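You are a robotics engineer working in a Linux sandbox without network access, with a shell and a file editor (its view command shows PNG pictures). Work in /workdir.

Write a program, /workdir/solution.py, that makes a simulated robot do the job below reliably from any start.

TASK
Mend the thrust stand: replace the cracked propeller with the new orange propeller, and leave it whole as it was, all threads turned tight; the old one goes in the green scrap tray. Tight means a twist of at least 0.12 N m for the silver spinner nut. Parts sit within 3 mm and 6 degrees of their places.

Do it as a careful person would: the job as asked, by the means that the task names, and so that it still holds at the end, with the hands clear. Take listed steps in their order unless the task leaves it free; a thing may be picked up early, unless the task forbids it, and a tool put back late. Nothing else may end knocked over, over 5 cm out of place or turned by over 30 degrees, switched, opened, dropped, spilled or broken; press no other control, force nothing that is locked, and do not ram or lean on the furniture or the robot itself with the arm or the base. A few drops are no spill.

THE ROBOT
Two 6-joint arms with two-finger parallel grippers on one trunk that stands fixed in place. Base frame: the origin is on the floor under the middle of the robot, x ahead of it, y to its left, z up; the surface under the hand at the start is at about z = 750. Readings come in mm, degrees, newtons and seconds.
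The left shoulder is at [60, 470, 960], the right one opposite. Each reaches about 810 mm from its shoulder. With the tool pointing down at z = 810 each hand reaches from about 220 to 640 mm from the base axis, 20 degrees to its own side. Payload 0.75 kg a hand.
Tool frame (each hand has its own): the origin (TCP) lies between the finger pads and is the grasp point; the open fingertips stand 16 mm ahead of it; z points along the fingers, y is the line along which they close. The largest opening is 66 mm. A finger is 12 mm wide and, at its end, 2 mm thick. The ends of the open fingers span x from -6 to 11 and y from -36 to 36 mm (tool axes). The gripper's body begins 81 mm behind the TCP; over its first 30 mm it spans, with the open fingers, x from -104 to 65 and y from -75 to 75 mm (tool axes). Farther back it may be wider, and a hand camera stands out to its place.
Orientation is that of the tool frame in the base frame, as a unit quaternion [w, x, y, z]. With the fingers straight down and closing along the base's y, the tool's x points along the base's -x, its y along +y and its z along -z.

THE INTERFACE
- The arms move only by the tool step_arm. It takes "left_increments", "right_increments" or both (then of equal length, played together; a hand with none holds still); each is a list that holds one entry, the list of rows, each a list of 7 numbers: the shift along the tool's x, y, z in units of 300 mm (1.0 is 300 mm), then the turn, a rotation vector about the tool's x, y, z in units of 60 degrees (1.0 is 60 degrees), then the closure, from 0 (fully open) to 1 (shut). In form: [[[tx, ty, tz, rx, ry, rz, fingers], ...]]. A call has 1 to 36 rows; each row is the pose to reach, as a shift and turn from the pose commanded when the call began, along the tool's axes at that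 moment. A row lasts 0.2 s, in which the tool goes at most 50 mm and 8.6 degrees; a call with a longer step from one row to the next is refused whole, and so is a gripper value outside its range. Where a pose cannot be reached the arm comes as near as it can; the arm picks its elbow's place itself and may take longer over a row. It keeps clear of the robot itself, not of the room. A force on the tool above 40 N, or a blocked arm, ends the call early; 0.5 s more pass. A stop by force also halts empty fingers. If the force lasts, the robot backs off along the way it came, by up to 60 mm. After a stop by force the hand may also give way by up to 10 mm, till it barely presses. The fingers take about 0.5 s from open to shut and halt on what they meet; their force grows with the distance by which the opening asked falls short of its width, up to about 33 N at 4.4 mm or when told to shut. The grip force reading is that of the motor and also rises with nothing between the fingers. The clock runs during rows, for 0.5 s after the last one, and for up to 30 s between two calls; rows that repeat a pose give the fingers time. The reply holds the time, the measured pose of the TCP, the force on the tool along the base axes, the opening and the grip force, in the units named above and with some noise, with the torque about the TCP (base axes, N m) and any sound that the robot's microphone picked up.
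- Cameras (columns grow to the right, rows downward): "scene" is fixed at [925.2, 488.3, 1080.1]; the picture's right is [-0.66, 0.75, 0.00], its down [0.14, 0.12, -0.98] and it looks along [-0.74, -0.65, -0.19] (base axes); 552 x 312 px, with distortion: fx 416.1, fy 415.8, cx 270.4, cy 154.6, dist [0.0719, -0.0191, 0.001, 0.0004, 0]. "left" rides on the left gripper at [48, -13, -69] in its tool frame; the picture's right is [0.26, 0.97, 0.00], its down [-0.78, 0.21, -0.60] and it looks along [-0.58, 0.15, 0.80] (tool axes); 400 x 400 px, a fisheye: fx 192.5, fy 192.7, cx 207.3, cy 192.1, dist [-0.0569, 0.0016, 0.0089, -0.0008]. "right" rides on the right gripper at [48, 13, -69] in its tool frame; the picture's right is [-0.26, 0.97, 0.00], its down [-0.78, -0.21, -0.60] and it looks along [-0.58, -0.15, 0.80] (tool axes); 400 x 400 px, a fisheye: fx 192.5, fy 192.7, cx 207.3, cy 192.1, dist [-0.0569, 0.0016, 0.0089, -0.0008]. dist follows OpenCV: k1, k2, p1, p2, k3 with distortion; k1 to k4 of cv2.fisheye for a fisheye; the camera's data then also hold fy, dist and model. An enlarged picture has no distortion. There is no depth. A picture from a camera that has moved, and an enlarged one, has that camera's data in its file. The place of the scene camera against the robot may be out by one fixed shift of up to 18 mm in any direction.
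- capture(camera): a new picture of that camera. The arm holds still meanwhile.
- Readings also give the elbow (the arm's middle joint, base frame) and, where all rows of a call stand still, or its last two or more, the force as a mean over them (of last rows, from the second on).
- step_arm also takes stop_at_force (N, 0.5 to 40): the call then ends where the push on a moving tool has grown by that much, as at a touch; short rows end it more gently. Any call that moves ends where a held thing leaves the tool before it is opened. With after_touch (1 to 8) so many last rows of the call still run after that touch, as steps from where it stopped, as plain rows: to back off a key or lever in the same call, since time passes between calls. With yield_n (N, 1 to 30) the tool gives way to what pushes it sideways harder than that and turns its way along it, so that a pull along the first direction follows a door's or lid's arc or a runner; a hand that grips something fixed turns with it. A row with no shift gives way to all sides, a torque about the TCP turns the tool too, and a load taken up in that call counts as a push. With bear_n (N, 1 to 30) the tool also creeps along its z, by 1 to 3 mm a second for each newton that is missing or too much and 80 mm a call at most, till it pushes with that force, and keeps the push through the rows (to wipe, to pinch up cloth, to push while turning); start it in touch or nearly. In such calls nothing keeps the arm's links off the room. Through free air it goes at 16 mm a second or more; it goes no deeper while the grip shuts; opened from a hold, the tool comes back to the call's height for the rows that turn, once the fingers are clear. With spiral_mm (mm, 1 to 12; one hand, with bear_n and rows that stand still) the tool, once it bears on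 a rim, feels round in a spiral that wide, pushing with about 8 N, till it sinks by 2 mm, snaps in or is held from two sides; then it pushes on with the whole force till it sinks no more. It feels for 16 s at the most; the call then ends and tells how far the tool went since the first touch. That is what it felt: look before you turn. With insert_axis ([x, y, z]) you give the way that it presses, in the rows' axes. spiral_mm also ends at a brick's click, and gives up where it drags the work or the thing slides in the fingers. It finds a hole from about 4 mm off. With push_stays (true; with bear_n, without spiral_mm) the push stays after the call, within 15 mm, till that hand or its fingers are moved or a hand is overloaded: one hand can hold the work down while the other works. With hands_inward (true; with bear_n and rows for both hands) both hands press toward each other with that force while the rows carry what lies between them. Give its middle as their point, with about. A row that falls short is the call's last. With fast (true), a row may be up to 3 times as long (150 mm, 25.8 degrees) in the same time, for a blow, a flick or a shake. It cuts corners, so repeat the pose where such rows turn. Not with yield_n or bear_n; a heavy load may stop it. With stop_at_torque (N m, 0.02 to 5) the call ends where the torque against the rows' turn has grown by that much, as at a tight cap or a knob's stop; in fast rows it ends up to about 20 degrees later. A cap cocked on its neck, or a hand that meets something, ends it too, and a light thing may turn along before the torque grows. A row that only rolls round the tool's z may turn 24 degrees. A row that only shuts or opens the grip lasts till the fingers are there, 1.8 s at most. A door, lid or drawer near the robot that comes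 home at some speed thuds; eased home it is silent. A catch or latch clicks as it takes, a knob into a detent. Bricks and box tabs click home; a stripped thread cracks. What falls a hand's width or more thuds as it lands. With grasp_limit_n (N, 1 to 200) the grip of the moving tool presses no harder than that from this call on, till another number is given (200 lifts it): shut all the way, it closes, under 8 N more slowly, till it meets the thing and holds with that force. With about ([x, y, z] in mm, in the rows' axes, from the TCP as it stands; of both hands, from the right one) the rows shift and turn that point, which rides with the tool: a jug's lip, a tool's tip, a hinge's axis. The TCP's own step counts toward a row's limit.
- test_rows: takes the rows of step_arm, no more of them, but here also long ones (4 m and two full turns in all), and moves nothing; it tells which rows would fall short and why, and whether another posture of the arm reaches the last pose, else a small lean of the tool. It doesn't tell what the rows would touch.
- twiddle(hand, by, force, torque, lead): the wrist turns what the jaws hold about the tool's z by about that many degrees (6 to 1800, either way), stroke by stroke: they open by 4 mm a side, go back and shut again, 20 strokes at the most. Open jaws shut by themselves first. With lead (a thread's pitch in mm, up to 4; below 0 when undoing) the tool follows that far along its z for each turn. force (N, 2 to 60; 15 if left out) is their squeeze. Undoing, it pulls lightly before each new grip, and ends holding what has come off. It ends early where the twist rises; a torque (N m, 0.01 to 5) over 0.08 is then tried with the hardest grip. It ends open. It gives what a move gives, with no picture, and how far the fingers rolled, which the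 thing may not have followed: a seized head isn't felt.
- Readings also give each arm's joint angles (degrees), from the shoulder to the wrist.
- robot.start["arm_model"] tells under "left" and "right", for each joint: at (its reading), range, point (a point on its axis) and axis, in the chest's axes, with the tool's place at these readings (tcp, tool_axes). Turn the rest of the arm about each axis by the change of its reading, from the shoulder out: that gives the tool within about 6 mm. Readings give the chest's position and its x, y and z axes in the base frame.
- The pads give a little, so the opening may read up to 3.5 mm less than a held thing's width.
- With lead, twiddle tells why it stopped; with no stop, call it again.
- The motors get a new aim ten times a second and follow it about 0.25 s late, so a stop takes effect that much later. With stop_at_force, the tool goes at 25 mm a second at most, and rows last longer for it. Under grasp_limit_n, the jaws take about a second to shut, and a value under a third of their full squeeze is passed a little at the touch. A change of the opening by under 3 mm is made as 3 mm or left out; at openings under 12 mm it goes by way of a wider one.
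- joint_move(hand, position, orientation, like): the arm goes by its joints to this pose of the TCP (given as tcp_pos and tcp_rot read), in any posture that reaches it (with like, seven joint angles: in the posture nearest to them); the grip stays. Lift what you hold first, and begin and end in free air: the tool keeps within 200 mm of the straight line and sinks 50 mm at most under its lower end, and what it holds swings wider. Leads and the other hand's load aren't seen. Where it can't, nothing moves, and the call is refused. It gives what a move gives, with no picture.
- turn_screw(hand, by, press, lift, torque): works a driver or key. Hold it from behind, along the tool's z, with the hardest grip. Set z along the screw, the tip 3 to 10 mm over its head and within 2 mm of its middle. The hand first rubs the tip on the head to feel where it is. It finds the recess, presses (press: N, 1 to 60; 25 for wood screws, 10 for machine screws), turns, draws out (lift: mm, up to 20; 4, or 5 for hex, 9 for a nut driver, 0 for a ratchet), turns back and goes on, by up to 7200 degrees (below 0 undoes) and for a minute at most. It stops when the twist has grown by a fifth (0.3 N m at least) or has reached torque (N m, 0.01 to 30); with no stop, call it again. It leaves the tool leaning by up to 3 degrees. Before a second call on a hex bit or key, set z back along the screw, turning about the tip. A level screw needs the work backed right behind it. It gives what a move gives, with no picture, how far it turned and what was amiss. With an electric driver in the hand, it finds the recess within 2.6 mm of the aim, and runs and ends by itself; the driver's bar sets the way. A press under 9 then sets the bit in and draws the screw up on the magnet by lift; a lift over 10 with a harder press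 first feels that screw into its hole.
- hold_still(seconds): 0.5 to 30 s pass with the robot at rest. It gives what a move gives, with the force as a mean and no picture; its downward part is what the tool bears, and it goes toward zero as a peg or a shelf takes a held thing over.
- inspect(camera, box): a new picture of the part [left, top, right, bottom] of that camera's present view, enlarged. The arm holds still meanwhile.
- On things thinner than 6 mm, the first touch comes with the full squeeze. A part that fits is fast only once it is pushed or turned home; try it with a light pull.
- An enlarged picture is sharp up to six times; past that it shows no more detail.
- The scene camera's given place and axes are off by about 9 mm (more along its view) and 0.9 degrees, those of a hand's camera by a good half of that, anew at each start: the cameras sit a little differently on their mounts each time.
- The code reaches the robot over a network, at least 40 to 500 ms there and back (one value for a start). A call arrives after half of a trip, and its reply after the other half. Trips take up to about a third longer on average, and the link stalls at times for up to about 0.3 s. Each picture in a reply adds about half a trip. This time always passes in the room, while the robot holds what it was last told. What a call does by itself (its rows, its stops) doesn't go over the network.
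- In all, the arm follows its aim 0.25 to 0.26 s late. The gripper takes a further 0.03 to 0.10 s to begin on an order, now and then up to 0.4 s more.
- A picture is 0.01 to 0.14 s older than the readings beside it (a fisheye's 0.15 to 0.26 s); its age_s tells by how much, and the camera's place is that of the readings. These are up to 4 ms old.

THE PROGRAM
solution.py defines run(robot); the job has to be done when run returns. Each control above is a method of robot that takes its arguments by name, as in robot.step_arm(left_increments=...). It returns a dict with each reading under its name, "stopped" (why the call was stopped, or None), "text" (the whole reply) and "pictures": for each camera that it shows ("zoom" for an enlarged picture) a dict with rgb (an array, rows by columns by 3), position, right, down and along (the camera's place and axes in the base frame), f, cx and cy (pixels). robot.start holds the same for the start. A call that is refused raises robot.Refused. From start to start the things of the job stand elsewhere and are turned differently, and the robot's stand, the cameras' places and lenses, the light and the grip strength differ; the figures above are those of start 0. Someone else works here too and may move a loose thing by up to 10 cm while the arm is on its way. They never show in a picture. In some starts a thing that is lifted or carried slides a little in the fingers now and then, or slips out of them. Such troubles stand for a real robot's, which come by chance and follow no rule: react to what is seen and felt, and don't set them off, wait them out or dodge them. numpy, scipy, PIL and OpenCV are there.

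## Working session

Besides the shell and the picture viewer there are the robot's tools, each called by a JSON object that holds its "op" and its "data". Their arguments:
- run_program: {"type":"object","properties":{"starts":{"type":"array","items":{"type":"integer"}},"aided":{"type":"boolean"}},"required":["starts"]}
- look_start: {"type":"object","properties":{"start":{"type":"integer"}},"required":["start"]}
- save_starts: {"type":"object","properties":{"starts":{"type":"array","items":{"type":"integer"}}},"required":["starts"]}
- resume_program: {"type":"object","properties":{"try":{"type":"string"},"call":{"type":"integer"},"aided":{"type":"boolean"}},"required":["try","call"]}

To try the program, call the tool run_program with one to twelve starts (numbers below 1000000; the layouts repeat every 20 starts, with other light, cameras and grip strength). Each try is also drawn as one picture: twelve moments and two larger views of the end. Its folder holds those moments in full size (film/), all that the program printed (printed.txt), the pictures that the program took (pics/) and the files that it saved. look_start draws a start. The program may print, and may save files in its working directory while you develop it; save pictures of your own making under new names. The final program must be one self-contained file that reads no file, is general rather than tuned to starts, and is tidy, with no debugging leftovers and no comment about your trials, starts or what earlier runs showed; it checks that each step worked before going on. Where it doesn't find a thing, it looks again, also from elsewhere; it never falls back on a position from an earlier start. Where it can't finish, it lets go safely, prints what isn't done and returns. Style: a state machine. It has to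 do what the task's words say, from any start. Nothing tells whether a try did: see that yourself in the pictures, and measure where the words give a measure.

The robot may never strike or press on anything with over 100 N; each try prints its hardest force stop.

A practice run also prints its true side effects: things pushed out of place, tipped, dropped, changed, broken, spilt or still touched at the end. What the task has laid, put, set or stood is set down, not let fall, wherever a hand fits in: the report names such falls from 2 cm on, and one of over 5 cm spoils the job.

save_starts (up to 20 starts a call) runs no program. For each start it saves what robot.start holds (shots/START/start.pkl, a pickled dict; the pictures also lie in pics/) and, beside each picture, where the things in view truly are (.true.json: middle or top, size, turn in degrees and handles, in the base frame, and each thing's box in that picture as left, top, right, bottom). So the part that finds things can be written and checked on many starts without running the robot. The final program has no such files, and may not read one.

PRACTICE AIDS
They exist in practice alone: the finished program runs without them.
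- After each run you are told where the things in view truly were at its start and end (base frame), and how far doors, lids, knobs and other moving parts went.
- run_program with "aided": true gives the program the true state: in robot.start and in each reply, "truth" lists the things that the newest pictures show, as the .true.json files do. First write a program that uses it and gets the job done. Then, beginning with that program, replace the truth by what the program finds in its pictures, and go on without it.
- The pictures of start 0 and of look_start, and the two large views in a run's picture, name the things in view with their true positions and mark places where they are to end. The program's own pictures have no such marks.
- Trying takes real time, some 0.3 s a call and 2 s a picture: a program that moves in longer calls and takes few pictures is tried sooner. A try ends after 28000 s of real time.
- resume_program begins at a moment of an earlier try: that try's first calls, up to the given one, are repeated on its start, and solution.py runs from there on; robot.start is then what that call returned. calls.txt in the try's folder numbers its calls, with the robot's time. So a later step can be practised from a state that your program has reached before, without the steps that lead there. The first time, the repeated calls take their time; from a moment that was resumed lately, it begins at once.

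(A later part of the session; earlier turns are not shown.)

{"op": "run_program", "data": {"starts": [9,10,11], "aided": true}}

```text
start 9: the program ran to its end; ended at 722 s after 520 calls; force stops 0; side effects: ts old was dropped, not set down; picture: runs/028_start9/film.png
truly, at the start (base frame, mm): new orange propeller middle [389.0, 109.0, 772.0], turned 17.0 degrees; blue thrust washer middle [375.0, -20.0, 848.0], turned -90.0 degrees; silver spinner nut middle [375.0, -20.0, 867.0], turned -90.0 degrees; cracked propeller middle [375.0, -20.0, 839.0], turned -90.0 degrees; green scrap tray top [454.0, -200.0, 754.0], turned -114.0 degrees; propeller peg middle [389.0, 109.0, 763.0], turned -73.0 degrees; thrust stand middle [375.0, -20.0, 806.0], turned -90.0 degrees; green scrap tray middle [454.0, -200.0, 761.0], turned -114.0 degrees; roll stick middle [345.0, 352.0, 816.0], turned to -0.0 degrees (shut -25.0, open 25.0); red propeller nut middle [636.0, -230.0, 947.0], turned -90.0 degrees; motor bell middle [636.0, -230.0, 925.0], turned to 0.0 degrees (shut 0.0, open 360.0); transmitter power button middle [345.0, 400.0, 792.0], slid to -0.0 (shut 0.0, open 2.0); radio transmitter middle [368.0, 400.0, 771.0], turned -90.0 degrees; throttle stick middle [333.0, 448.0, 813.0], turned to -25.0 degrees (shut -25.0, open 25.0); long-nose pliers middle [645.0, -255.0, 759.0], turned -85.0 degrees; pliers handle middle [662.0, -239.0, 759.0], turned to -0.0 degrees (shut 0.0, open 35.0)
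truly, at the end (base frame, mm): new orange propeller middle [389.0, 109.0, 772.0], turned 17.0 degrees; blue thrust washer middle [535.0, 32.0, 754.0], turned -39.0 degrees; silver spinner nut middle [454.0, -66.0, 764.0], turned 66.0 degrees; cracked propeller middle [444.0, -136.0, 771.0], turned -111.0 degrees; green scrap tray top [454.0, -200.0, 754.0], turned -114.0 degrees; radio transmitter middle [368.0, 400.0, 771.0], turned -90.0 degrees; green scrap tray middle [454.0, -200.0, 761.0], turned -114.0 degrees; propeller peg middle [389.0, 109.0, 763.0], turned -73.0 degrees; red propeller nut middle [636.0, -230.0, 947.0], turned -90.0 degrees; motor bell middle [636.0, -230.0, 925.0], turned to 0.0 degrees (shut 0.0, open 360.0); bench scale middle [600.0, 470.0, 761.0], turned -90.0 degrees; scale pan middle [624.0, 470.0, 778.0], slid to 0.1 (shut -1.0, open 4.0); motor bell middle [636.0, -570.0, 925.0], turned to 0.0 degrees (shut 0.0, open 360.0); spare radio receiver middle [620.0, -544.0, 763.0], turned -63.0 degrees; thrust stand middle [375.0, -20.0, 806.0], turned -90.0 degrees; long-nose pliers middle [645.0, -255.0, 759.0], turned -85.0 degrees
truly, parts that move: roll stick turns from -25 (shut) to 25 (open) degrees: -0 at the start, -0 to -0 on the way, -0 at the end; motor bell turns from 0 (shut) to 360 (open) degrees: 0 at the start, 0 to 0 on the way, 0 at the end; transmitter power button slides from 0 (shut) to 2 (open) mm: -0 at the start, -0 to -0 on the way, -0 at the end; throttle stick turns from -25 (shut) to 25 (open) degrees: -25 at the start, -25 to -25 on the way, -25 at the end; pliers handle turns from 0 (shut) to 35 (open) degrees: -0 at the start, -0 to -0 on the way, -0 at the end; motor bell turns from 0 (shut) to 360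 (open) degrees: 0 at the start, 0 to 0 on the way, 0 at the end; motor bell turns from 0 (shut) to 360 (open) degrees: 0 at the start, 0 to 0 on the way, 0 at the end; arming switch turns from -25 (shut) to 25 (open) degrees: -25 at the start, -25 to -25 on the way, -25 at the end
park_nut: dropped
park_washer: dropped
scrap: dropped
scrap: the cracked propeller is not to be seen
scrap: the cracked propeller is not to be seen
scrap: the cracked propeller is not to be seen
scrap: the cracked propeller is not to be seen
Not done: lay the cracked propeller in the tray; fit the new propeller; fit the washer; fit the nut; turn the nut tight; check the finished work

start 10: the program ran to its end; ended at 465 s after 324 calls; force stops 0; side effects: ts old was dropped, not set down; picture: runs/028_start10/film.png
truly, at the start (base frame, mm): new orange propeller middle [404.0, 230.0, 772.0], turned 19.0 degrees; blue thrust washer middle [325.0, 80.0, 848.0], turned -90.0 degrees; silver spinner nut middle [325.0, 80.0, 867.0], turned -90.0 degrees; cracked propeller middle [325.0, 80.0, 839.0], turned -90.0 degrees; green scrap tray top [323.0, -115.0, 754.0], turned -60.0 degrees; green scrap tray middle [323.0, -115.0, 761.0], turned -60.0 degrees; red propeller nut middle [586.0, -130.0, 947.0], turned -90.0 degrees; motor bell middle [586.0, -130.0, 925.0], turned to 0.0 degrees (shut 0.0, open 360.0); propeller peg middle [404.0, 230.0, 763.0], turned -71.0 degrees; thrust stand middle [325.0, 80.0, 806.0], turned -90.0 degrees; roll stick middle [295.0, 452.0, 816.0], turned to -0.0 degrees (shut -25.0, open 25.0); transmitter power button middle [295.0, 500.0, 792.0], slid to -0.0 (shut 0.0, open 2.0); long-nose pliers middle [595.0, -155.0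, 759.0], turned -85.0 degrees; radio transmitter middle [318.0, 500.0, 771.0], turned -90.0 degrees; tare button middle [482.0, 525.0, 772.0], slid to -0.0 (shut 0.0, open 2.0); pliers handle middle [612.0, -139.0, 759.0], turned to -0.0 degrees (shut 0.0, open 35.0)
truly, at the end (base frame, mm): new orange propeller middle [404.0, 230.0, 772.0], turned 19.0 degrees; blue thrust washer middle [401.0, 84.0, 754.0], turned -52.0 degrees; silver spinner nut middle [400.0, 128.0, 764.0], turned 175.0 degrees; cracked propeller middle [377.0, -16.0, 754.0], turned 171.0 degrees; green scrap tray top [323.0, -115.0, 754.0], turned -60.0 degrees; roll stick middle [295.0, 452.0, 816.0], turned to -0.0 degrees (shut -25.0, open 25.0); throttle stick middle [283.0, 548.0, 813.0], turned to -25.0 degrees (shut -25.0, open 25.0); radio transmitter middle [318.0, 500.0, 771.0], turned -90.0 degrees; propeller peg middle [404.0, 230.0, 763.0], turned -71.0 degrees; red propeller nut middle [586.0, -470.0, 947.0], turned -90.0 degrees; motor bell middle [586.0, -470.0, 925.0], turned to 0.0 degrees (shut 0.0, open 360.0); green scrap tray middle [323.0, -115.0, 761.0], turned -60.0 degrees; spare radio receiver middle [570.0, -444.0, 763.0], turned -63.0 degrees; thrust stand middle [325.0, 80.0, 806.0], turned -90.0 degrees; five-wire signal lead middle [557.0, -506.0, 757.0], turned -90.0 degrees; bench scale middle [550.0, 570.0, 761.0], turned -90.0 degrees
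truly, parts that move: motor bell turns from 0 (shut) to 360 (open) degrees: 0 at the start, 0 to 0 on the way, 0 at the end; roll stick turns from -25 (shut) to 25 (open) degrees: -0 at the start, -0 to -0 on the way, -0 at the end; transmitter power button slides from 0 (shut) to 2 (open) mm: -0 at the start, -0 to -0 on the way, -0 at the end; tare button slides from 0 (shut) to 2 (open) mm: -0 at the start, -0 to -0 on the way, -0 at the end; pliers handle turns from 0 (shut) to 35 (open) degrees: -0 at the start, -0 to -0 on the way, -0 at the end; throttle stick turns from -25 (shut) to 25 (open) degrees: -25 at the start, -25 to -25 on the way, -25 at the end; motor bell turns from 0 (shut) to 360 (open) degrees: 0 at the start, 0 to 0 on the way, 0 at the end; motor bell turns from 0 (shut) to 360 (open) degrees: 0 at the start, 0 to 0 on the way, 0 at the end
park_nut: dropped
park_washer: dropped
scrap: dropped
scrap: no hand can move the cracked propeller
scrap: no hand can move the cracked propeller
scrap: no hand can move the cracked propeller
scrap: no hand can move the cracked propeller
scrap: no hand can move the cracked propeller
Not done: lay the cracked propeller in the tray; fit the new propeller; fit the washer; fit the nut; turn the nut tight; check the finished work

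start 11: the program ran to its end; ended at 1191 s after 763 calls; force stops 0; side effects: none; picture: runs/028_start11/film.png
truly, at the start (base frame, mm): new orange propeller middle [321.0, 109.0, 772.0], turned 5.0 degrees; blue thrust washer middle [375.0, -20.0, 848.0], turned -90.0 degrees; silver spinner nut middle [375.0, -20.0, 867.0], turned -90.0 degrees; cracked propeller middle [375.0, -20.0, 839.0], turned -90.0 degrees; green scrap tray top [439.0, -200.0, 754.0], turned -97.0 degrees; propeller peg middle [321.0, 109.0, 763.0], turned -85.0 degrees; red propeller nut middle [636.0, -230.0, 947.0], turned -90.0 degrees; motor bell middle [636.0, -230.0, 925.0], turned to 0.0 degrees (shut 0.0, open 360.0); thrust stand middle [375.0, -20.0, 806.0], turned -90.0 degrees; green scrap tray middle [439.0, -200.0, 761.0], turned -97.0 degrees; roll stick middle [345.0, 352.0, 816.0], turned to -0.0 degrees (shut -25.0, open 25.0); transmitter power button middle [345.0, 400.0, 792.0], slid to -0.0 (shut 0.0, open 2.0); radio transmitter middle [368.0, 400.0, 771.0], turned -90.0 degrees; throttle stick middle [333.0, 448.0, 813.0], turned to -25.0 degrees (shut -25.0, open 25.0); long-nose pliers middle [645.0, -255.0, 759.0], turned -85.0 degrees; arming switch middle [400.0, 468.0, 806.0], turned to -25.0 degrees (shut -25.0, open 25.0)
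truly, at the end (base frame, mm): new orange propeller middle [371.0, -22.0, 839.0], turned 90.0 degrees; blue thrust washer middle [371.0, -22.0, 848.0], turned 157.0 degrees; silver spinner nut middle [372.0, -22.0, 867.0], turned 44.0 degrees; cracked propeller middle [442.0, -201.0, 758.0], turned 172.0 degrees; green scrap tray top [439.0, -200.0, 754.0], turned -97.0 degrees; roll stick middle [345.0, 352.0, 816.0], turned to -0.0 degrees (shut -25.0, open 25.0); throttle stick middle [333.0, 448.0, 813.0], turned to -25.0 degrees (shut -25.0, open 25.0); radio transmitter middle [368.0, 400.0, 771.0], turned -90.0 degrees; green scrap tray middle [439.0, -200.0, 761.0], turned -97.0 degrees; propeller peg middle [321.0, 109.0, 763.0], turned -85.0 degrees; red propeller nut middle [636.0, -230.0, 947.0], turned -90.0 degrees; motor bell middle [636.0, -230.0, 925.0], turned to 0.0 degrees (shut 0.0, open 360.0); bench scale middle [600.0, 470.0, 761.0], turned -90.0 degrees; scale pan middle [624.0, 470.0, 778.0], slid to 0.1 (shut -1.0, open 4.0); motor bell middle [636.0, -570.0, 925.0], turned to 0.0 degrees (shut 0.0, open 360.0); spare radio receiver middle [620.0, -544.0, 763.0], turned -63.0 degrees
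truly, parts that move: motor bell turns from 0 (shut) to 360 (open) degrees: 0 at the start, 0 to 0 on the way, 0 at the end; roll stick turns from -25 (shut) to 25 (open) degrees: -0 at the start, -0 to -0 on the way, -0 at the end; transmitter power button slides from 0 (shut) to 2 (open) mm: -0 at the start, -0 to -0 on the way, -0 at the end; throttle stick turns from -25 (shut) to 25 (open) degrees: -25 at the start, -25 to -25 on the way, -25 at the end; arming switch turns from -25 (shut) to 25 (open) degrees: -25 at the start, -25 to -25 on the way, -25 at the end; scale pan slides from -1 (shut) to 4 (open) mm: 0.1 at the start, 0.1 to 0.1 on the way, 0.1 at the end; motor bell turns from 0 (shut) to 360 (open) degrees: 0 at the start, 0 to 0 on the way, 0 at the end; motor bell turns from 0 (shut) to 360 (open) degrees: 0 at the start, 0 to 0 on the way, 0 at the end
park_nut: dropped
park_washer: dropped
scrap: dropped
fit_propeller: dropped
fit_nut: the right hand does not come to rest in its place
```

```bash
cd /workdir && ls && cat build.sh && wc -l src/* && cat v.sh
```

```text
an1.py
an10.py
an11.py
an12.py
an13.py
an14.py
an15.py
an16.py
an17.py
an18.py
an19.py
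an2.py
an20.py
an21.py
an22.py
an23.py
an24.py
an25.py
an26.py
an27.py
an28.py
an29.py
an3.py
an30.py
an31.py
an32.py
an33.py
an34.py
an4.py
an5.py
an6.py
an7.py
an8.py
an9.py
build.sh
ed.py
keep.py
lib0.py
mont.py
pics
runs
shots
solution.py
src
src_v1
src_v2
src_v3
src_v4
start0
survey.py
t1.py
tmp
tools.py
v.sh
vis0.py
#!/bin/bash
cd /workdir/src; cat a_geom.py b_view.py c_shapes.py c2_find.py d_arm.py e_bench.py f_job.py "$@" dev.py > ../solution.py; cd ..; python3 -c "import solution"
   118 src/a_geom.py
   264 src/b_view.py
   122 src/c2_find.py
   159 src/c_shapes.py
   286 src/d_arm.py
    38 src/dev.py
   314 src/e_bench.py
   655 src/f_job.py
    24 src/x0.py
    27 src/x1.py
    51 src/x2.py
    21 src/x3.py
    19 src/x4.py
    34 src/x5.py
    40 src/x6.py
    18 src/x7.py
  2190 total
#!/bin/bash
# brief view of a run's notes
grep -v "    #\|settle\|slide\|T#\|^see_stand\|^match\|^fit_part\|  turn\|^held\|^GOAL" runs/$1/notes.txt | cut -c1-${2:-130}
```

```bash
cd /workdir && cat src/a_geom.py src/b_view.py
```

```text
"""Mend the thrust stand: swap the cracked propeller for the new one.

Lengths are in mm and angles in degrees. Poses are 4 x 4 matrices. The arms'
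readings are off by some millimetres and degrees, so each arm corrects them from
what its hand camera sees: first its own fingers, then the stand, whose shape is
fitted to the edges in the picture. The job itself is the state machine in Job.
"""
from collections import namedtuple
from contextlib import suppress

import cv2
import numpy as np
from scipy.optimize import least_squares
from scipy.spatial.transform import Rotation

X, Y, Z = np.eye(3)


class Mishap(Exception):
    """A step did not work. It may if it is begun again, or if the job goes back to the state named in retry.

    weight tells how much of the job's patience it uses up.
    """

    def __init__(self, what, retry=None, weight=1):
        super().__init__(what)
        self.retry, self.weight = retry, weight


# ---------------------------------------------------------------- geometry

def frame(rotation=None, position=(0, 0, 0)):
    pose = np.eye(4)
    pose[:3, 3] = position
    if rotation is not None:
        pose[:3, :3] = rotation
    return pose


def shift(x=0.0, y=0.0, z=0.0):
    return frame(None, (x, y, z))


def turn(vector):
    """The pose that turns by a rotation vector."""
    return frame(Rotation.from_rotvec(vector, degrees=True).as_matrix())


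def twist(six):
    """The pose made of a shift and a rotation vector."""
    return shift(*six[:3]) @ turn(six[3:])


def turn_of(pose):
    return Rotation.from_matrix(pose[:3, :3]).as_rotvec(degrees=True)


def untwist(pose):
    return np.r_[pose[:3, 3], turn_of(pose)]


def inverse(pose):
    return frame(pose[:3, :3].T, -pose[:3, :3].T @ pose[:3, 3])


def apply(pose, points):
    return np.asarray(points, float) @ pose[:3, :3].T + pose[:3, 3]


def difference(goal, pose):
    """The shift and the turn from pose to goal, along their common axes."""
    return np.r_[goal[:3, 3] - pose[:3, 3], turn_of(goal @ inverse(pose))]


def displaced(pose, six):
    """The pose shifted, and turned about its own origin, along the outer axes."""
    return frame(turn(six[3:])[:3, :3] @ pose[:3, :3], pose[:3, 3] + six[:3])


def length(vector):
    return np.linalg.norm(vector, axis=-1)


def unit(vector):
    vector = np.asarray(vector, float)
    return vector / np.maximum(length(vector), 1e-9)[..., None]


def heading(vector):
    return np.degrees(np.arctan2(vector[1], vector[0]))


def wrapped(angle, period=360.0):
    return (angle + period / 2) % period - period / 2


def lean_of(axis):
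    """How far an axis leans from the vertical."""
    return np.degrees(np.arccos(np.clip(axis[2], -1, 1)))


def from_axes(columns, position):
    return frame(Rotation.from_matrix(np.array(columns, float).T).as_matrix(), position)


def grid(radius, step):
    steps = np.arange(-(radius // step), radius // step + 1) * step
    return np.stack(np.meshgrid(steps, steps), -1).reshape(-1, 2)


def ramp(value, low, high):
    return np.clip((value - low) / (high - low), 0, 1)


def jacobian(function, at, step=1e-2):
    value = function(at)
    return value, np.array([(function(at + step * e) - value) / step for e in np.eye(len(at))]).T


# ---------------------------------------------------------------- pictures

class View:
    """A picture, its lens and the camera's pose."""

    def __init__(self, picture):
        self.rgb = np.asarray(picture["rgb"], np.float32)
        self.size = np.array(self.rgb.shape[1::-1])
        self.focal = np.array([picture["f"], picture.get("fy", picture["f"])])
        self.centre = np.array([picture["cx"], picture["cy"]])
        self.lens = picture.get("model")
        self.dist = np.array(picture.get("dist", np.zeros(5)), float)
        self.pose = from_axes([picture[k] for k in ("right", "down", "along")], picture["position"])
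        self.screens = []
        self.blurred = {}

    def project(self, points):
        """The pixels of points that are given in the camera's frame."""
        points = np.asarray(points, float)
        flat, depth, k = points[..., :2], points[..., 2], self.dist
        if self.lens == "fisheye":
            angle = np.arctan2(length(flat), depth)
            flat = unit(flat) * (angle * np.polyval([*k[::-1], 1], angle ** 2))[..., None]
        else:
            flat = flat / np.maximum(depth, 1e-3)[..., None]
            r2 = np.minimum(length(flat) ** 2, 2)
            flat = flat * np.polyval([k[4], k[1], k[0], 1], r2)[..., None]
        return self.centre + self.focal * flat

    def pixels(self, points):
        return self.project(apply(inverse(self.pose), points))

    def rays(self, pixels):
        """The directions in which these pixels look, in the camera's frame."""
        pixels = np.asarray(pixels, float).reshape(-1, 1, 2)
        flat = (pixels - self.centre) / self.focal
        if self.lens == "fisheye":
            angles = np.linspace(0, 1.5, 200)
            angle = np.interp(length(flat), angles * np.polyval([*self.dist[::-1], 1], angles ** 2), angles)
            return np.c_[unit(flat[:, 0]) * np.sin(angle), np.cos(angle)]
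        flat = cv2.undistortPoints(flat, np.eye(3), self.dist)
        return unit(np.c_[flat[:, 0], np.ones(len(flat))])

    def on_level(self, pixels, z):
        """Where the pixels' rays meet the level z."""
        rays = self.rays(pixels) @ self.pose[:3, :3].T
        return self.pose[:3, 3] + rays * ((z - self.pose[2, 3]) / np.minimum(rays[:, 2:], -1e-3))

    def shows(self, points):
        """Which points (camera's frame) lie in the picture and behind no screen."""
        pixels = self.project(points)
        seen = (pixels > 2).all(-1) & (pixels < self.size - 3).all(-1) & (points[..., 2] > 0.25 * length(points))
        for screen in self.screens:
            seen &= ~screen(points)
        return seen

    def slopes(self, blur):
        """How the colours' logarithms change over blur pixels, to the right and downward."""
        if blur not in self.blurred:
            smooth = cv2.GaussianBlur(np.log(self.rgb + 25), (0, 0), 0.8 * blur)
            self.blurred[blur] = [cv2.Sobel(smooth, -1, *order) * blur / 8 for order in ((1, 0), (0, 1))]
        return self.blurred[blur]

    def sample(self, image, pixels):
        maps = np.moveaxis(np.clip(pixels, -1e4, 1e4), -1, 0).astype(np.float32, order="C")
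        return cv2.remap(image, maps[0], maps[1], cv2.INTER_LINEAR, borderMode=cv2.BORDER_REPLICATE)


# ---------------------------------------------------------------- fitting shapes to edges
# An outline is an array with a row for each point on a shape's edges: the point,
# the edge's direction, the outward direction, and a tint: the mix of red, green
# and blue that rises outward across the edge (all zero if it may go either way).

ANY = (0, 0, 0)
DARK = (0.58, 0.58, 0.58)
BLUISH = (0.95, 0.2, -0.25)
BLUE = (0.8, 0, -0.6)


def edge(points, along, outward, tint=ANY):
    return np.hstack(np.broadcast_arrays(points, unit(along), unit(outward), np.array(tint, float)))


def line(start, end, outward, tint, count):
    start, end = np.array(start, float), np.array(end, float)
    return edge(np.linspace(start, end, count + 2)[1:-1], end - start, outward, tint)


def circle(radius, z, tint=ANY, count=48):
    angles = np.linspace(0, 2 * np.pi, count, endpoint=False)
    outward = np.c_[np.cos(angles), np.sin(angles), 0 * angles]
    return edge(radius * outward + z * Z, np.cross(Z, outward), outward, tint)


def arc(eye, radius, z, near, tint=ANY, count=48):
    """The part of an upright cylinder's rim that faces the eye, or the rest of it."""
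    rim = circle(radius, z, tint, count)
    return rim[(rim[:, 6:9] @ eye > radius) == near]


def flanks(eye, radius, foot, top, tint=ANY):
    """The two straight sides of an upright cylinder's silhouette."""
    away = length(eye[:2])
    if away <= radius * 1.05:
        return np.zeros((0, 12))
    sides = [turn(Z * (heading(eye) + sign * np.degrees(np.arccos(radius / away))))[:3, 0] for sign in (-1, 1)]
    return np.vstack([line(radius * s + foot * Z, radius * s + top * Z, s, tint, int(top - foot) // 3 + 1)
                      for s in sides])


def drum(eye, radius, foot, top, tint=ANY, count=48):
    """The silhouette of an upright cylinder."""
    return np.vstack([arc(eye, radius, top, eye[2] < top, tint, count), flanks(eye, radius, foot, top, tint),
                      arc(eye, radius, foot, eye[2] > foot, tint, count)])


def slab(eye, half, foot, top, rounding, tint, mirrors):
    """The level edges in the silhouette of a box with rounded edges, seen from above.

    A side face that is seen at a grazing angle mirrors the bench, so its edge is left out.
    """
    edges = []
    for out, along, reach, span in ((X, Y, half[0], half[1]), (Y, X, half[1], half[0])):
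        for sign in (-1, 1):
            grazing = (sign * out @ eye - reach) / (eye[2] - top)
            below = grazing > 0.015
            if below and grazing < mirrors:
                continue
            middle = sign * out * (reach - rounding) + Z * (foot + rounding if below else top - rounding)
            normal = unit(np.cross(along, middle - eye))
            normal *= np.sign(sign * normal @ out)
            ends = [middle + rounding * normal + end * (span - rounding) * along for end in (-1, 1)]
            edges.append(line(*ends, normal, tint, 24))
    return np.vstack(edges)


def behind_drums(eye, points, drums):
    """Which points are hidden by upright cylinders (radius, foot, top) on the z axis."""
    sight = eye - points
    closest = -(points[:, :2] * sight[:, :2]).sum(1) / np.maximum(length(sight[:, :2]) ** 2, 1e-9)
    hidden = np.zeros(len(points), bool)
    for radius, foot, top in drums:
        low, high = np.sort([np.clip((z - points[:, 2]) / sight[:, 2], 0, 1) for z in (foot, top)], axis=0)
        nearest = points[:, :2] + np.clip(closest, low, high)[:, None] * sight[:, :2]
        hidden |= (high > low + 1e-6) & (length(nearest) < radius - 0.15)
    return hidden


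def edge_pixels(view, pose, outline):
    """The pixels of an outline, and its tangents and outward normals in the picture."""
    pixels, ahead, outside = (view.project(apply(pose, outline[:, :3] + step))
                              for step in (0, 0.2 * outline[:, 3:6], 0.2 * outline[:, 6:9]))
    tangents = unit(ahead - pixels)
    normals = tangents[:, ::-1] * (1, -1)
    return pixels, tangents, normals * np.sign(((outside - pixels) * normals).sum(1))[:, None]


def contrast(slopes, tints):
    """How strongly colour slopes (points x samples x 3) look like the expected edges."""
    signed = np.einsum("psc,pc->ps", slopes, tints)
    return np.where(tints.any(1)[:, None], signed, length(slopes))


def find_edges(view, pose, outline, reach):
    """The picture's edges within reach pixels of an outline: places, normals and weights."""
    pixels, tangents, normals = edge_pixels(view, pose, outline)
    offsets = np.arange(-reach - 2.5, reach + 2.6, 0.5)
    across = pixels[:, None] + offsets[:, None] * normals[:, None]
    colours = sum(view.sample(view.rgb, across + k * tangents[:, None]) for k in (-1, 0, 1)) / 3
    strength = contrast(colours[:, 4:] - colours[:, :-4] + colours[:, 3:-1] - colours[:, 1:-3], outline[:, 9:])
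    before, middle, after, offsets = strength[:, :-2], strength[:, 1:-1], strength[:, 2:], offsets[3:-3]
    peaks = np.where((middle >= before) & (middle > after) & (middle > 8), middle, 0)
    best = np.arange(len(pixels)), np.argmax(peaks * np.exp(-(offsets / reach) ** 2), axis=1)
    bend = np.minimum(before[best] - 2 * middle[best] + after[best], -1e-6)
    offset = offsets[best[1]] + np.clip(0.25 * (before[best] - after[best]) / bend, -0.5, 0.5)
    return pixels + offset[:, None] * normals, normals, np.minimum(peaks[best] / 35, 1)


def visible_outline(view, pose, shape):
    outline = shape(inverse(pose)[:3, 3])
    return outline[view.shows(apply(pose, outline[:, :3]))] if len(outline) else outline


def fit(view, pose, shape, leeway, reaches=(6, 4, 3, 2, 2), expected=None):
    """Refine a shape's pose in the camera's frame.

    shape(eye) gives the outline as seen from a place in the shape's frame. leeway is
    how far the pose may well lie from the expected one, along and about its own axes.
    Gives the pose, and the share and the number of the outline's points that lie on an edge.
    """
    expected = pose if expected is None else expected
    state = untwist(inverse(expected) @ pose)
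    on_edge = np.zeros(1, bool)
    for reach in reaches:
        outline = visible_outline(view, expected @ twist(state), shape)
        if len(outline) < 8:
            return pose, 0.0, 0
        found, normals, weights = find_edges(view, expected @ twist(state), outline, reach)
        stiffness = (0.25 * reach / np.asarray(leeway, float)) ** 2

        def misses(six):
            return ((view.project(apply(expected @ twist(six), outline[:, :3])) - found) * normals).sum(1)

        miss, slope = jacobian(misses, state)
        for _ in range(5):
            trust = weights / (1 + (miss / (0.3 * reach)) ** 2) ** 2
            step = -np.linalg.solve(slope.T @ (slope * trust[:, None]) + np.diag(stiffness),
                                    slope.T @ (trust * miss) + stiffness * state)
            state, miss = state + step, miss + slope @ step
        on_edge = (np.abs(miss) < 1) & (weights > 0)
    return expected @ twist(state), on_edge.mean(), int(on_edge.sum())


def edge_scores(view, outline, pixels, normals, blur):
    """How well an outline lies on edges at each of several placings (points x placings x 2)."""
    across = sum(view.sample(slope, pixels) * normals[:, k, None, None] for k, slope in enumerate(view.slopes(blur)))
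    return np.clip(contrast(across, outline[:, 9:]), -0.03, 0.12).mean(0)


def search(view, poses, shape, radius, step, count=1):
    """The best few of several poses (camera's frame), each slid over the picture by up to radius pixels."""
    slides, placings = grid(radius, step), []
    for pose in poses:
        outline = visible_outline(view, pose, shape)
        if len(outline) >= 8:
            pixels, _, normals = edge_pixels(view, pose, outline)
            scores = edge_scores(view, outline, pixels[:, None] + slides, normals, step)
            placings.append((scores.max(), pose, apply(pose, outline[:, :3]), pixels + slides[scores.argmax()]))
    best = sorted(placings, key=lambda placing: -placing[0])[:count]
    return [shift(*least_squares(lambda s: (view.project(points + s) - pixels).ravel(), np.zeros(3)).x) @ pose
            for _, pose, points, pixels in best] or poses[:count]


def scanner(view, radius):
    """Gives scan(pose, shape), which slides a shape over the picture by up to radius pixels.

    It tells how well the shape lies at best along edges that run its own way, however faint, and that slide.
    """
    right, down = view.slopes(2)
    across = [length(right * np.cos(angle) + down * np.sin(angle)) for angle in np.radians(range(0, 180, 15))]
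    clear = [np.maximum(across[k] - 1.5 * across[k - 6], 0).astype(np.float32) for k in range(12)]
    maps = [np.pad(cv2.dilate(strength / (strength + 0.03), np.ones((3, 3))), radius) for strength in clear]

    def scan(pose, shape):
        outline = visible_outline(view, pose, shape)
        if len(outline) < 25:
            return 0.0, np.zeros(2)
        pixels, _, normals = edge_pixels(view, pose, outline)
        marks = np.round(np.c_[pixels, heading(normals.T) / 15]).astype(int)
        marks = marks[np.unique(pixels // 4, axis=0, return_index=True)[1]]
        scores = sum(maps[k % 12][y:y + 2 * radius + 1:2, x:x + 2 * radius + 1:2] for x, y, k in marks) / len(marks)
        return scores.max(), 2 * np.array(np.unravel_index(scores.argmax(), scores.shape)[::-1]) - radius
    return scan


def pick(view, pose, changes, shape, blur):
    """The best of several small changes to a pose, given in the shape's frame."""
    outline = visible_outline(view, pose, shape)
    if len(outline) < 8:
        return pose
    pixels = view.project(np.stack([apply(pose @ change, outline[:, :3]) for change in changes], 1))
    return pose @ changes[edge_scores(view, outline, pixels, edge_pixels(view, pose, outline)[2], blur).argmax()]
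```

```bash
cd /workdir && cat src/c_shapes.py src/c2_find.py
```

```text
# ---------------------------------------------------------------- the shapes of the things
# A part's frame lies in the middle of its underside. The stand's lies on the bench under
# the shaft, with the long side of its plate along y. A propeller's blades lie along its x.

BENCH_Z = 750.0
PLATE_HALF, PLATE_TOP = (55.0, 65.0), 19.6
SHAFT_RADIUS, SHAFT_TOP = 2.5, 111.0
SEAT = {"propeller": 85.0, "washer": 94.0, "nut": 103.0}
RADIUS = {"propeller": 9.0, "washer": 11.0, "nut": 11.9}
HEIGHT = {"propeller": 9.0, "washer": 9.0, "nut": 28.0}
WAIST = {"propeller": 4.5, "washer": 4.5, "nut": 8.5}
PITCH, THREAD_LENGTH = 0.8, 5.0
BORE_RADIUS = 2.75
COLLAR_RADIUS, KNURL_FOOT, KNURL_TOP = 8.5, 3.0, 14.0
DOME = ((10.5, 14.0), (9.0, 20.0), (5.0, 26.0), (0.9, 28.0))
BLADE_SPAN = 89.0
PEG_HALF, PEG_SEAT = (35.0, 25.0), 18.0
TRUNK_FRONT = 150.0
TRAY_HALF, TRAY_RIM, TRAY_FLOOR = (105.0, 45.0), 22.0, 4.0
TIP_Z, TIP_X, TIP_HALF = 16.0, 2.55, 5.0
BODIES = {"propeller": [(9, 0, 9)], "washer": [(11, 0, 9)],
          "nut": [(11.9, KNURL_FOOT, KNURL_TOP), (10, KNURL_TOP, 19), (8.5, 19, 23), (6, 23, 27)]}
PROFILES = {"propeller": ((9, 0), (9, 9)), "washer": ((11, 0), (11, 9)),
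            "nut": ((COLLAR_RADIUS, 0), (11.5, KNURL_FOOT), (11.5, KNURL_TOP), *DOME)}
RESTING_TILTS = {"propeller": (0,), "washer": (0, 90), "nut": (0, 44, 90, 109)}


def tilted(kind, tilt):
    """The pose of a part that touches the level z = 0, its waist over the origin and its top tilted toward x."""
    pose = turn(Y * tilt) @ shift(z=-WAIST[kind])
    return shift(z=-apply(pose, [(radius, 0, z) for radius, z in PROFILES[kind]])[:, 2].min()) @ pose


def seated(kind):
    return shift(z=SEAT[kind])


def finger_corners(opening, side, rise):
    """The corners of a finger's silhouette, up to some mm above its tip."""
    outer = np.array([TIP_X + TIP_HALF, side * (opening / 2 + 1.66), TIP_Z])
    front = np.array([TIP_X + TIP_HALF, side * opening / 2, TIP_Z])
    back = np.array([TIP_X - TIP_HALF, side * opening / 2, TIP_Z])
    return (outer + rise * np.array([0.196, side * 0.436, -1]), outer, front, back,
            back + rise * np.array([-0.341, side * 0.091, -1]))


def fingers_outline(opening):
    edges = []
    for side in (-1, 1):
        outer_end, outer, front, back, back_end = finger_corners(opening, side, 23)
        edges += [line(outer, outer_end, (1, side / 2, 0.5), DARK, 14),
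                  line(back, back_end, (-1, -side, 0), DARK, 14),
                  line(back + X / 2, front - X / 2, (0, -side, 0.3), DARK, 8)]
    return np.vstack(edges)


def fingers_screen(mount, opening):
    """Tells which points in the camera's frame have a finger before or just beside them."""
    hulls = []
    for side in (-1, 1):
        corners = apply(inverse(mount), finger_corners(opening, side, 62))
        hulls.append(cv2.convexHull((corners[:, :2] / corners[:, 2:]).astype(np.float32))[:, 0])

    def screen(points):
        flat = points[:, :2] / np.maximum(points[:, 2:], 1e-3)
        hidden = np.zeros(len(points), bool)
        for hull in hulls:
            inward = unit(np.roll(hull, -1, 0) - hull)[:, ::-1] * (-1, 1)
            hidden |= (((flat[:, None] - hull) * inward).sum(-1) > -0.008).all(1)
        return hidden
    return screen


def behind_part(eye, points, kind, margin=0.0):
    """Which points are hidden by a part; all is in the part's frame."""
    hidden = behind_drums(eye, points, [(r + margin, foot, top) for r, foot, top in BODIES[kind]])
    if kind == "propeller":
        sight = eye - points
        crossing = np.abs(points + sight * (4.5 - points[:, 2:]) / sight[:, 2:])
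        width = np.interp(crossing[:, 0], (7, 10, 30, 50, 89, 93), (0, 5, 11, 12, 7, 0))
        hidden |= (crossing[:, 1] < width) & (points[:, 2] < 4)
    return hidden


def part_screen(pose, kind):
    """Tells which points are hidden by a part at this pose; all is in the camera's frame."""
    to_part = inverse(pose)
    return lambda points: behind_part(to_part[:3, 3], apply(to_part, points), kind, 0.8)


def plate_outline(eye, mirrors=0.0):
    return slab(eye, PLATE_HALF, 3.0, PLATE_TOP, 1.6, BLUISH, mirrors)


def placed(pose, outline):
    """An outline carried into the frame in which its shape has this pose."""
    rotation = pose[:3, :3].T
    return np.c_[apply(pose, outline[:, :3]), outline[:, 3:6] @ rotation, outline[:, 6:9] @ rotation, outline[:, 9:]]


def placed_shape(pose, kind):
    """The shape of a part that has this pose."""
    to_part = inverse(pose)
    return lambda eye: placed(pose, OUTLINES[kind](apply(to_part, eye)))


def dome_outline(eye):
    """The silhouette of the nut's dome: it is that of the rings in its profile."""
    rings = np.vstack([circle(radius, z, ANY, 40) for radius, z in DOME])
    sight = turn(Z * heading(eye)) @ turn(Y * lean_of(unit(eye - KNURL_TOP * Z)))
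    flat = apply(inverse(sight), rings[:, :3] - eye)
    corners = rings[cv2.convexHull((flat[:, :2] / flat[:, 2:]).astype(np.float32), returnPoints=False)[:, 0], :3]
    sides = np.roll(corners, -1, 0) - corners
    return np.vstack([line(corner, corner + side, corner - KNURL_TOP * Z, ANY, int(length(side) // 1.5) + 1)
                      for corner, side in zip(corners, sides)])


def nut_outline(eye):
    """The knurl's ribs show their crests at its sides, and their mean radius between them."""
    radius = RADIUS["nut"]
    knurl = np.vstack([drum(eye, radius, KNURL_FOOT, KNURL_TOP), arc(eye, radius, KNURL_TOP, True)])
    knurl[:, :2] *= 1 - 0.035 * (unit(knurl[:, :2]) @ unit(eye[:2]))[:, None] ** 2
    ends = np.vstack([dome_outline(eye), drum(eye, COLLAR_RADIUS, 0, KNURL_FOOT)])
    return np.vstack([knurl[~behind_drums(eye, knurl[:, :3], BODIES["nut"][1:])],
                      ends[~behind_drums(eye, ends[:, :3], BODIES["nut"][:1])]])


def ring_outline(eye, kind="washer"):
    radius, height = RADIUS[kind], HEIGHT[kind]
    face = height if eye[2] > 0 else 0
    return np.vstack([drum(eye, radius, 0, height), arc(eye, radius, face, True), circle(BORE_RADIUS, face, ANY, 16)])


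def hub_outline(eye):
    hub = ring_outline(eye, "propeller")
    return hub[(hub[:, 2] == HEIGHT["propeller"]) | (np.abs(hub[:, 1]) > 5)]


OUTLINES = {"nut": nut_outline, "washer": ring_outline, "propeller": hub_outline}
SHARE_NEEDED = {"nut": 0.6, "washer": 0.7, "propeller": 0.7}


def stand_shape(stack):
    """The stand's shape with these parts on its shaft (kind: pose in the stand's frame)."""
    motor = [(18.85, 47.6, 52.1), (13.8, 58.1, 80.5), (8.0, 80.5, 85.0), (SHAFT_RADIUS, 85.0, SHAFT_TOP)]

    def shape(eye):
        edges = [plate_outline(eye, 0.35), arc(eye, 18.85, 52.1, False, np.negative(BLUE)),
                 arc(eye, 18.85, 47.6, True, np.negative(BLUE)), drum(eye, 13.8, 58.1, 80.5, DARK),
                 drum(eye, 8.0, 81.0, 85.0, np.negative(DARK), 32),
                 flanks(eye, SHAFT_RADIUS, 95.0, SHAFT_TOP - 1), arc(eye, SHAFT_RADIUS, SHAFT_TOP - 1, False, ANY, 16)]
        edges += [placed_shape(pose, kind)(eye) for kind, pose in stack.items() if kind != "nut"]
        outline = np.vstack(edges)
        hidden = behind_drums(eye, outline[:, :3], motor)
        for kind, pose in stack.items():
            hidden |= behind_part(apply(inverse(pose), eye), apply(inverse(pose), outline[:, :3]), kind)
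        return outline[~hidden]
    return shape


# ---------------------------------------------------------------- finding things from afar
# A picture is laid flat on the level of a thing's top and searched for its plan by colour.
# Colours are logarithms, taken against the colour of the bench.

def orangeness(red, green, blue):
    return ramp(red - green, 0.13, 0.3) * ramp(green - blue, 0.05, 0.25)


def greenness(red, green, blue):
    return ramp(green - np.maximum(red, blue), 0.12, 0.3)


def slatiness(red, green, blue):
    return ramp(blue - red, 0.2, 0.36) * ramp(blue - green, 0.1, 0.2)


def blueness(red, green, blue):
    return ramp(blue - red, 0.25, 1.1)


def roughness(red, green, blue):
    """Fine detail that runs every way, as on the nut but not at a shadow's edge."""
    fine = cv2.GaussianBlur(green, (0, 0), 0.8) - cv2.GaussianBlur(green, (0, 0), 2.0)
    slopes = np.gradient(fine)
    xx, xy, yy = (cv2.GaussianBlur(slopes[i] * slopes[j], (0, 0), 2.5) for i, j in ((0, 0), (0, 1), (1, 1)))
    weakest = np.sqrt(np.maximum(xx + yy - np.hypot(xx - yy, 2 * xy), 0) / 2)
    return ramp(weakest / np.median(weakest[weakest > 0]), 2, 6)


def box_plan(half):
    return lambda x, y: np.maximum(np.abs(x) - half[0], np.abs(y) - half[1])


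def disc_plan(radius):
    return lambda x, y: np.hypot(x, y) - radius


def blades_plan(x, y):
    return np.maximum(np.abs(y) - np.interp(np.abs(x), (0, 14, 45, 89), (9, 5, 9, 4)), np.abs(x) - BLADE_SPAN)


def level_point(point):
    """The point on the bench under this one."""
    return np.array([point[0], point[1], BENCH_Z])


def square(radius, step):
    """The points of a level square, as rows by columns by 3."""
    steps = np.arange(-(radius // step), radius // step + 1) * step
    return np.stack(np.broadcast_arrays(steps[:, None], steps, 0.0), -1)


def lay_flat(view, points):
    """The picture's colours at a square of points, and which of the points it shows."""
    local = apply(inverse(view.pose), points)
    colours = view.sample(cv2.GaussianBlur(view.rgb, (0, 0), 0.7), view.project(local))
    seen = view.shows(local.reshape(-1, 3)).reshape(points.shape[:2]) & (local[..., 2] > 0.42 * length(local))
    return np.moveaxis(np.log(colours + 8), -1, 0), seen


def coloured(view, points, colour):
    """How much each of a square of points has a colour, and which of the points the picture shows."""
    bench, seen = lay_flat(view, level_point(view.pose[:3, 3] + 50 * view.pose[:3, 2]) + square(200, 8.0))
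    bench = bench[:, seen]
    white = np.median(bench[:, bench.sum(0) >= np.median(bench.sum(0))], axis=1)
    colours, seen = lay_flat(view, points)
    return (colour(*(colours - white[:, None, None])) * seen).astype(np.float32), seen


# For each kind of thing: its colour, its plan (how far a point lies outside it), its radius,
# the height at which that plan lies, and the score from which a match counts.
Look = namedtuple("Look", "colour plan size height needed")
LOOKS = {"stand": Look(slatiness, box_plan(PLATE_HALF), 85, PLATE_TOP, 0.15),
         "tray": Look(greenness, box_plan(TRAY_HALF), 115, TRAY_RIM - 2, 0.3),
         "propeller": Look(orangeness, blades_plan, BLADE_SPAN, 4.5, 0.25),
         "washer": Look(blueness, disc_plan(11), 11, 7, 0.1),
         "nut": Look(roughness, disc_plan(12), 12, 12, 0.15)}


def match(view, kind, middle, radius, shunned=(), far=np.inf):
    """The level pose, within radius of middle, in which a thing best fits the picture, if it does.

    shunned lists look-alikes, as (place, distance to keep from it). The search ends at x = far.
    """
    colour, plan, size, height, needed = LOOKS[kind]
    step, band = (3.0, 14.0) if size > 20 else (1.0, 6.0)
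    points = middle + square(radius + size, step)
    image = coloured(view, points + height * Z, colour)[0]
    allowed = (length(points - middle) <= radius) & (points[..., 0] < far)
    for place, distance in shunned:
        allowed &= length(points[..., :2] - place[:2]) > distance
    best = (None, needed)
    for yaw in np.arange(-90, 90, 3 if size > 20 else 180):
        outside = plan(*np.moveaxis(apply(turn(Z * -yaw), square(size + band, step)), -1, 0)[:2])
        inner, outer = ramp(-outside, -step / 2, step / 2), (outside > step / 2) & (outside < band)
        kernel = (inner / inner.sum() - outer / outer.sum()).astype(np.float32)
        scores = cv2.filter2D(image, -1, kernel, borderType=cv2.BORDER_CONSTANT) * allowed
        if scores.max() > best[1]:
            best = (shift(*points.reshape(-1, 3)[scores.argmax()]) @ turn(Z * yaw), scores.max())
    note("match", kind, None if best[0] is None else untwist(best[0]), best[1])
    return best[0]


def along_blades(view, pose):
    """A propeller's pose, turned about its hub onto the blades in the picture."""
    points = square(BLADE_SPAN, 1.0)
    x, y = points[..., 0], points[..., 1]
    for _ in range(3):
        orange, seen = coloured(view, apply(pose, points + 4.5 * Z), orangeness)
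        weights = orange * (seen[:, ::-1] & (np.abs(x) > 25) & (np.abs(y) < 0.2 * np.abs(x) + 12))
        pose = pose @ turn(Z * np.degrees((weights * x * y).sum() / max((weights * x * x).sum(), 1e5)))
    return pose


def clutter(view, point, radius=30):
    """The sharpest change of colour, per mm, on the bench round a point."""
    colours, seen = lay_flat(view, point + square(radius, 1.0))
    slopes = length(np.stack(np.gradient(colours, axis=(1, 2)), -1)).max(0)
    seen = cv2.erode(seen.astype(np.uint8), np.ones((7, 7), np.uint8)) > 0
    return np.percentile(slopes[seen], 99) if seen.mean() > 0.3 else 0.0
```

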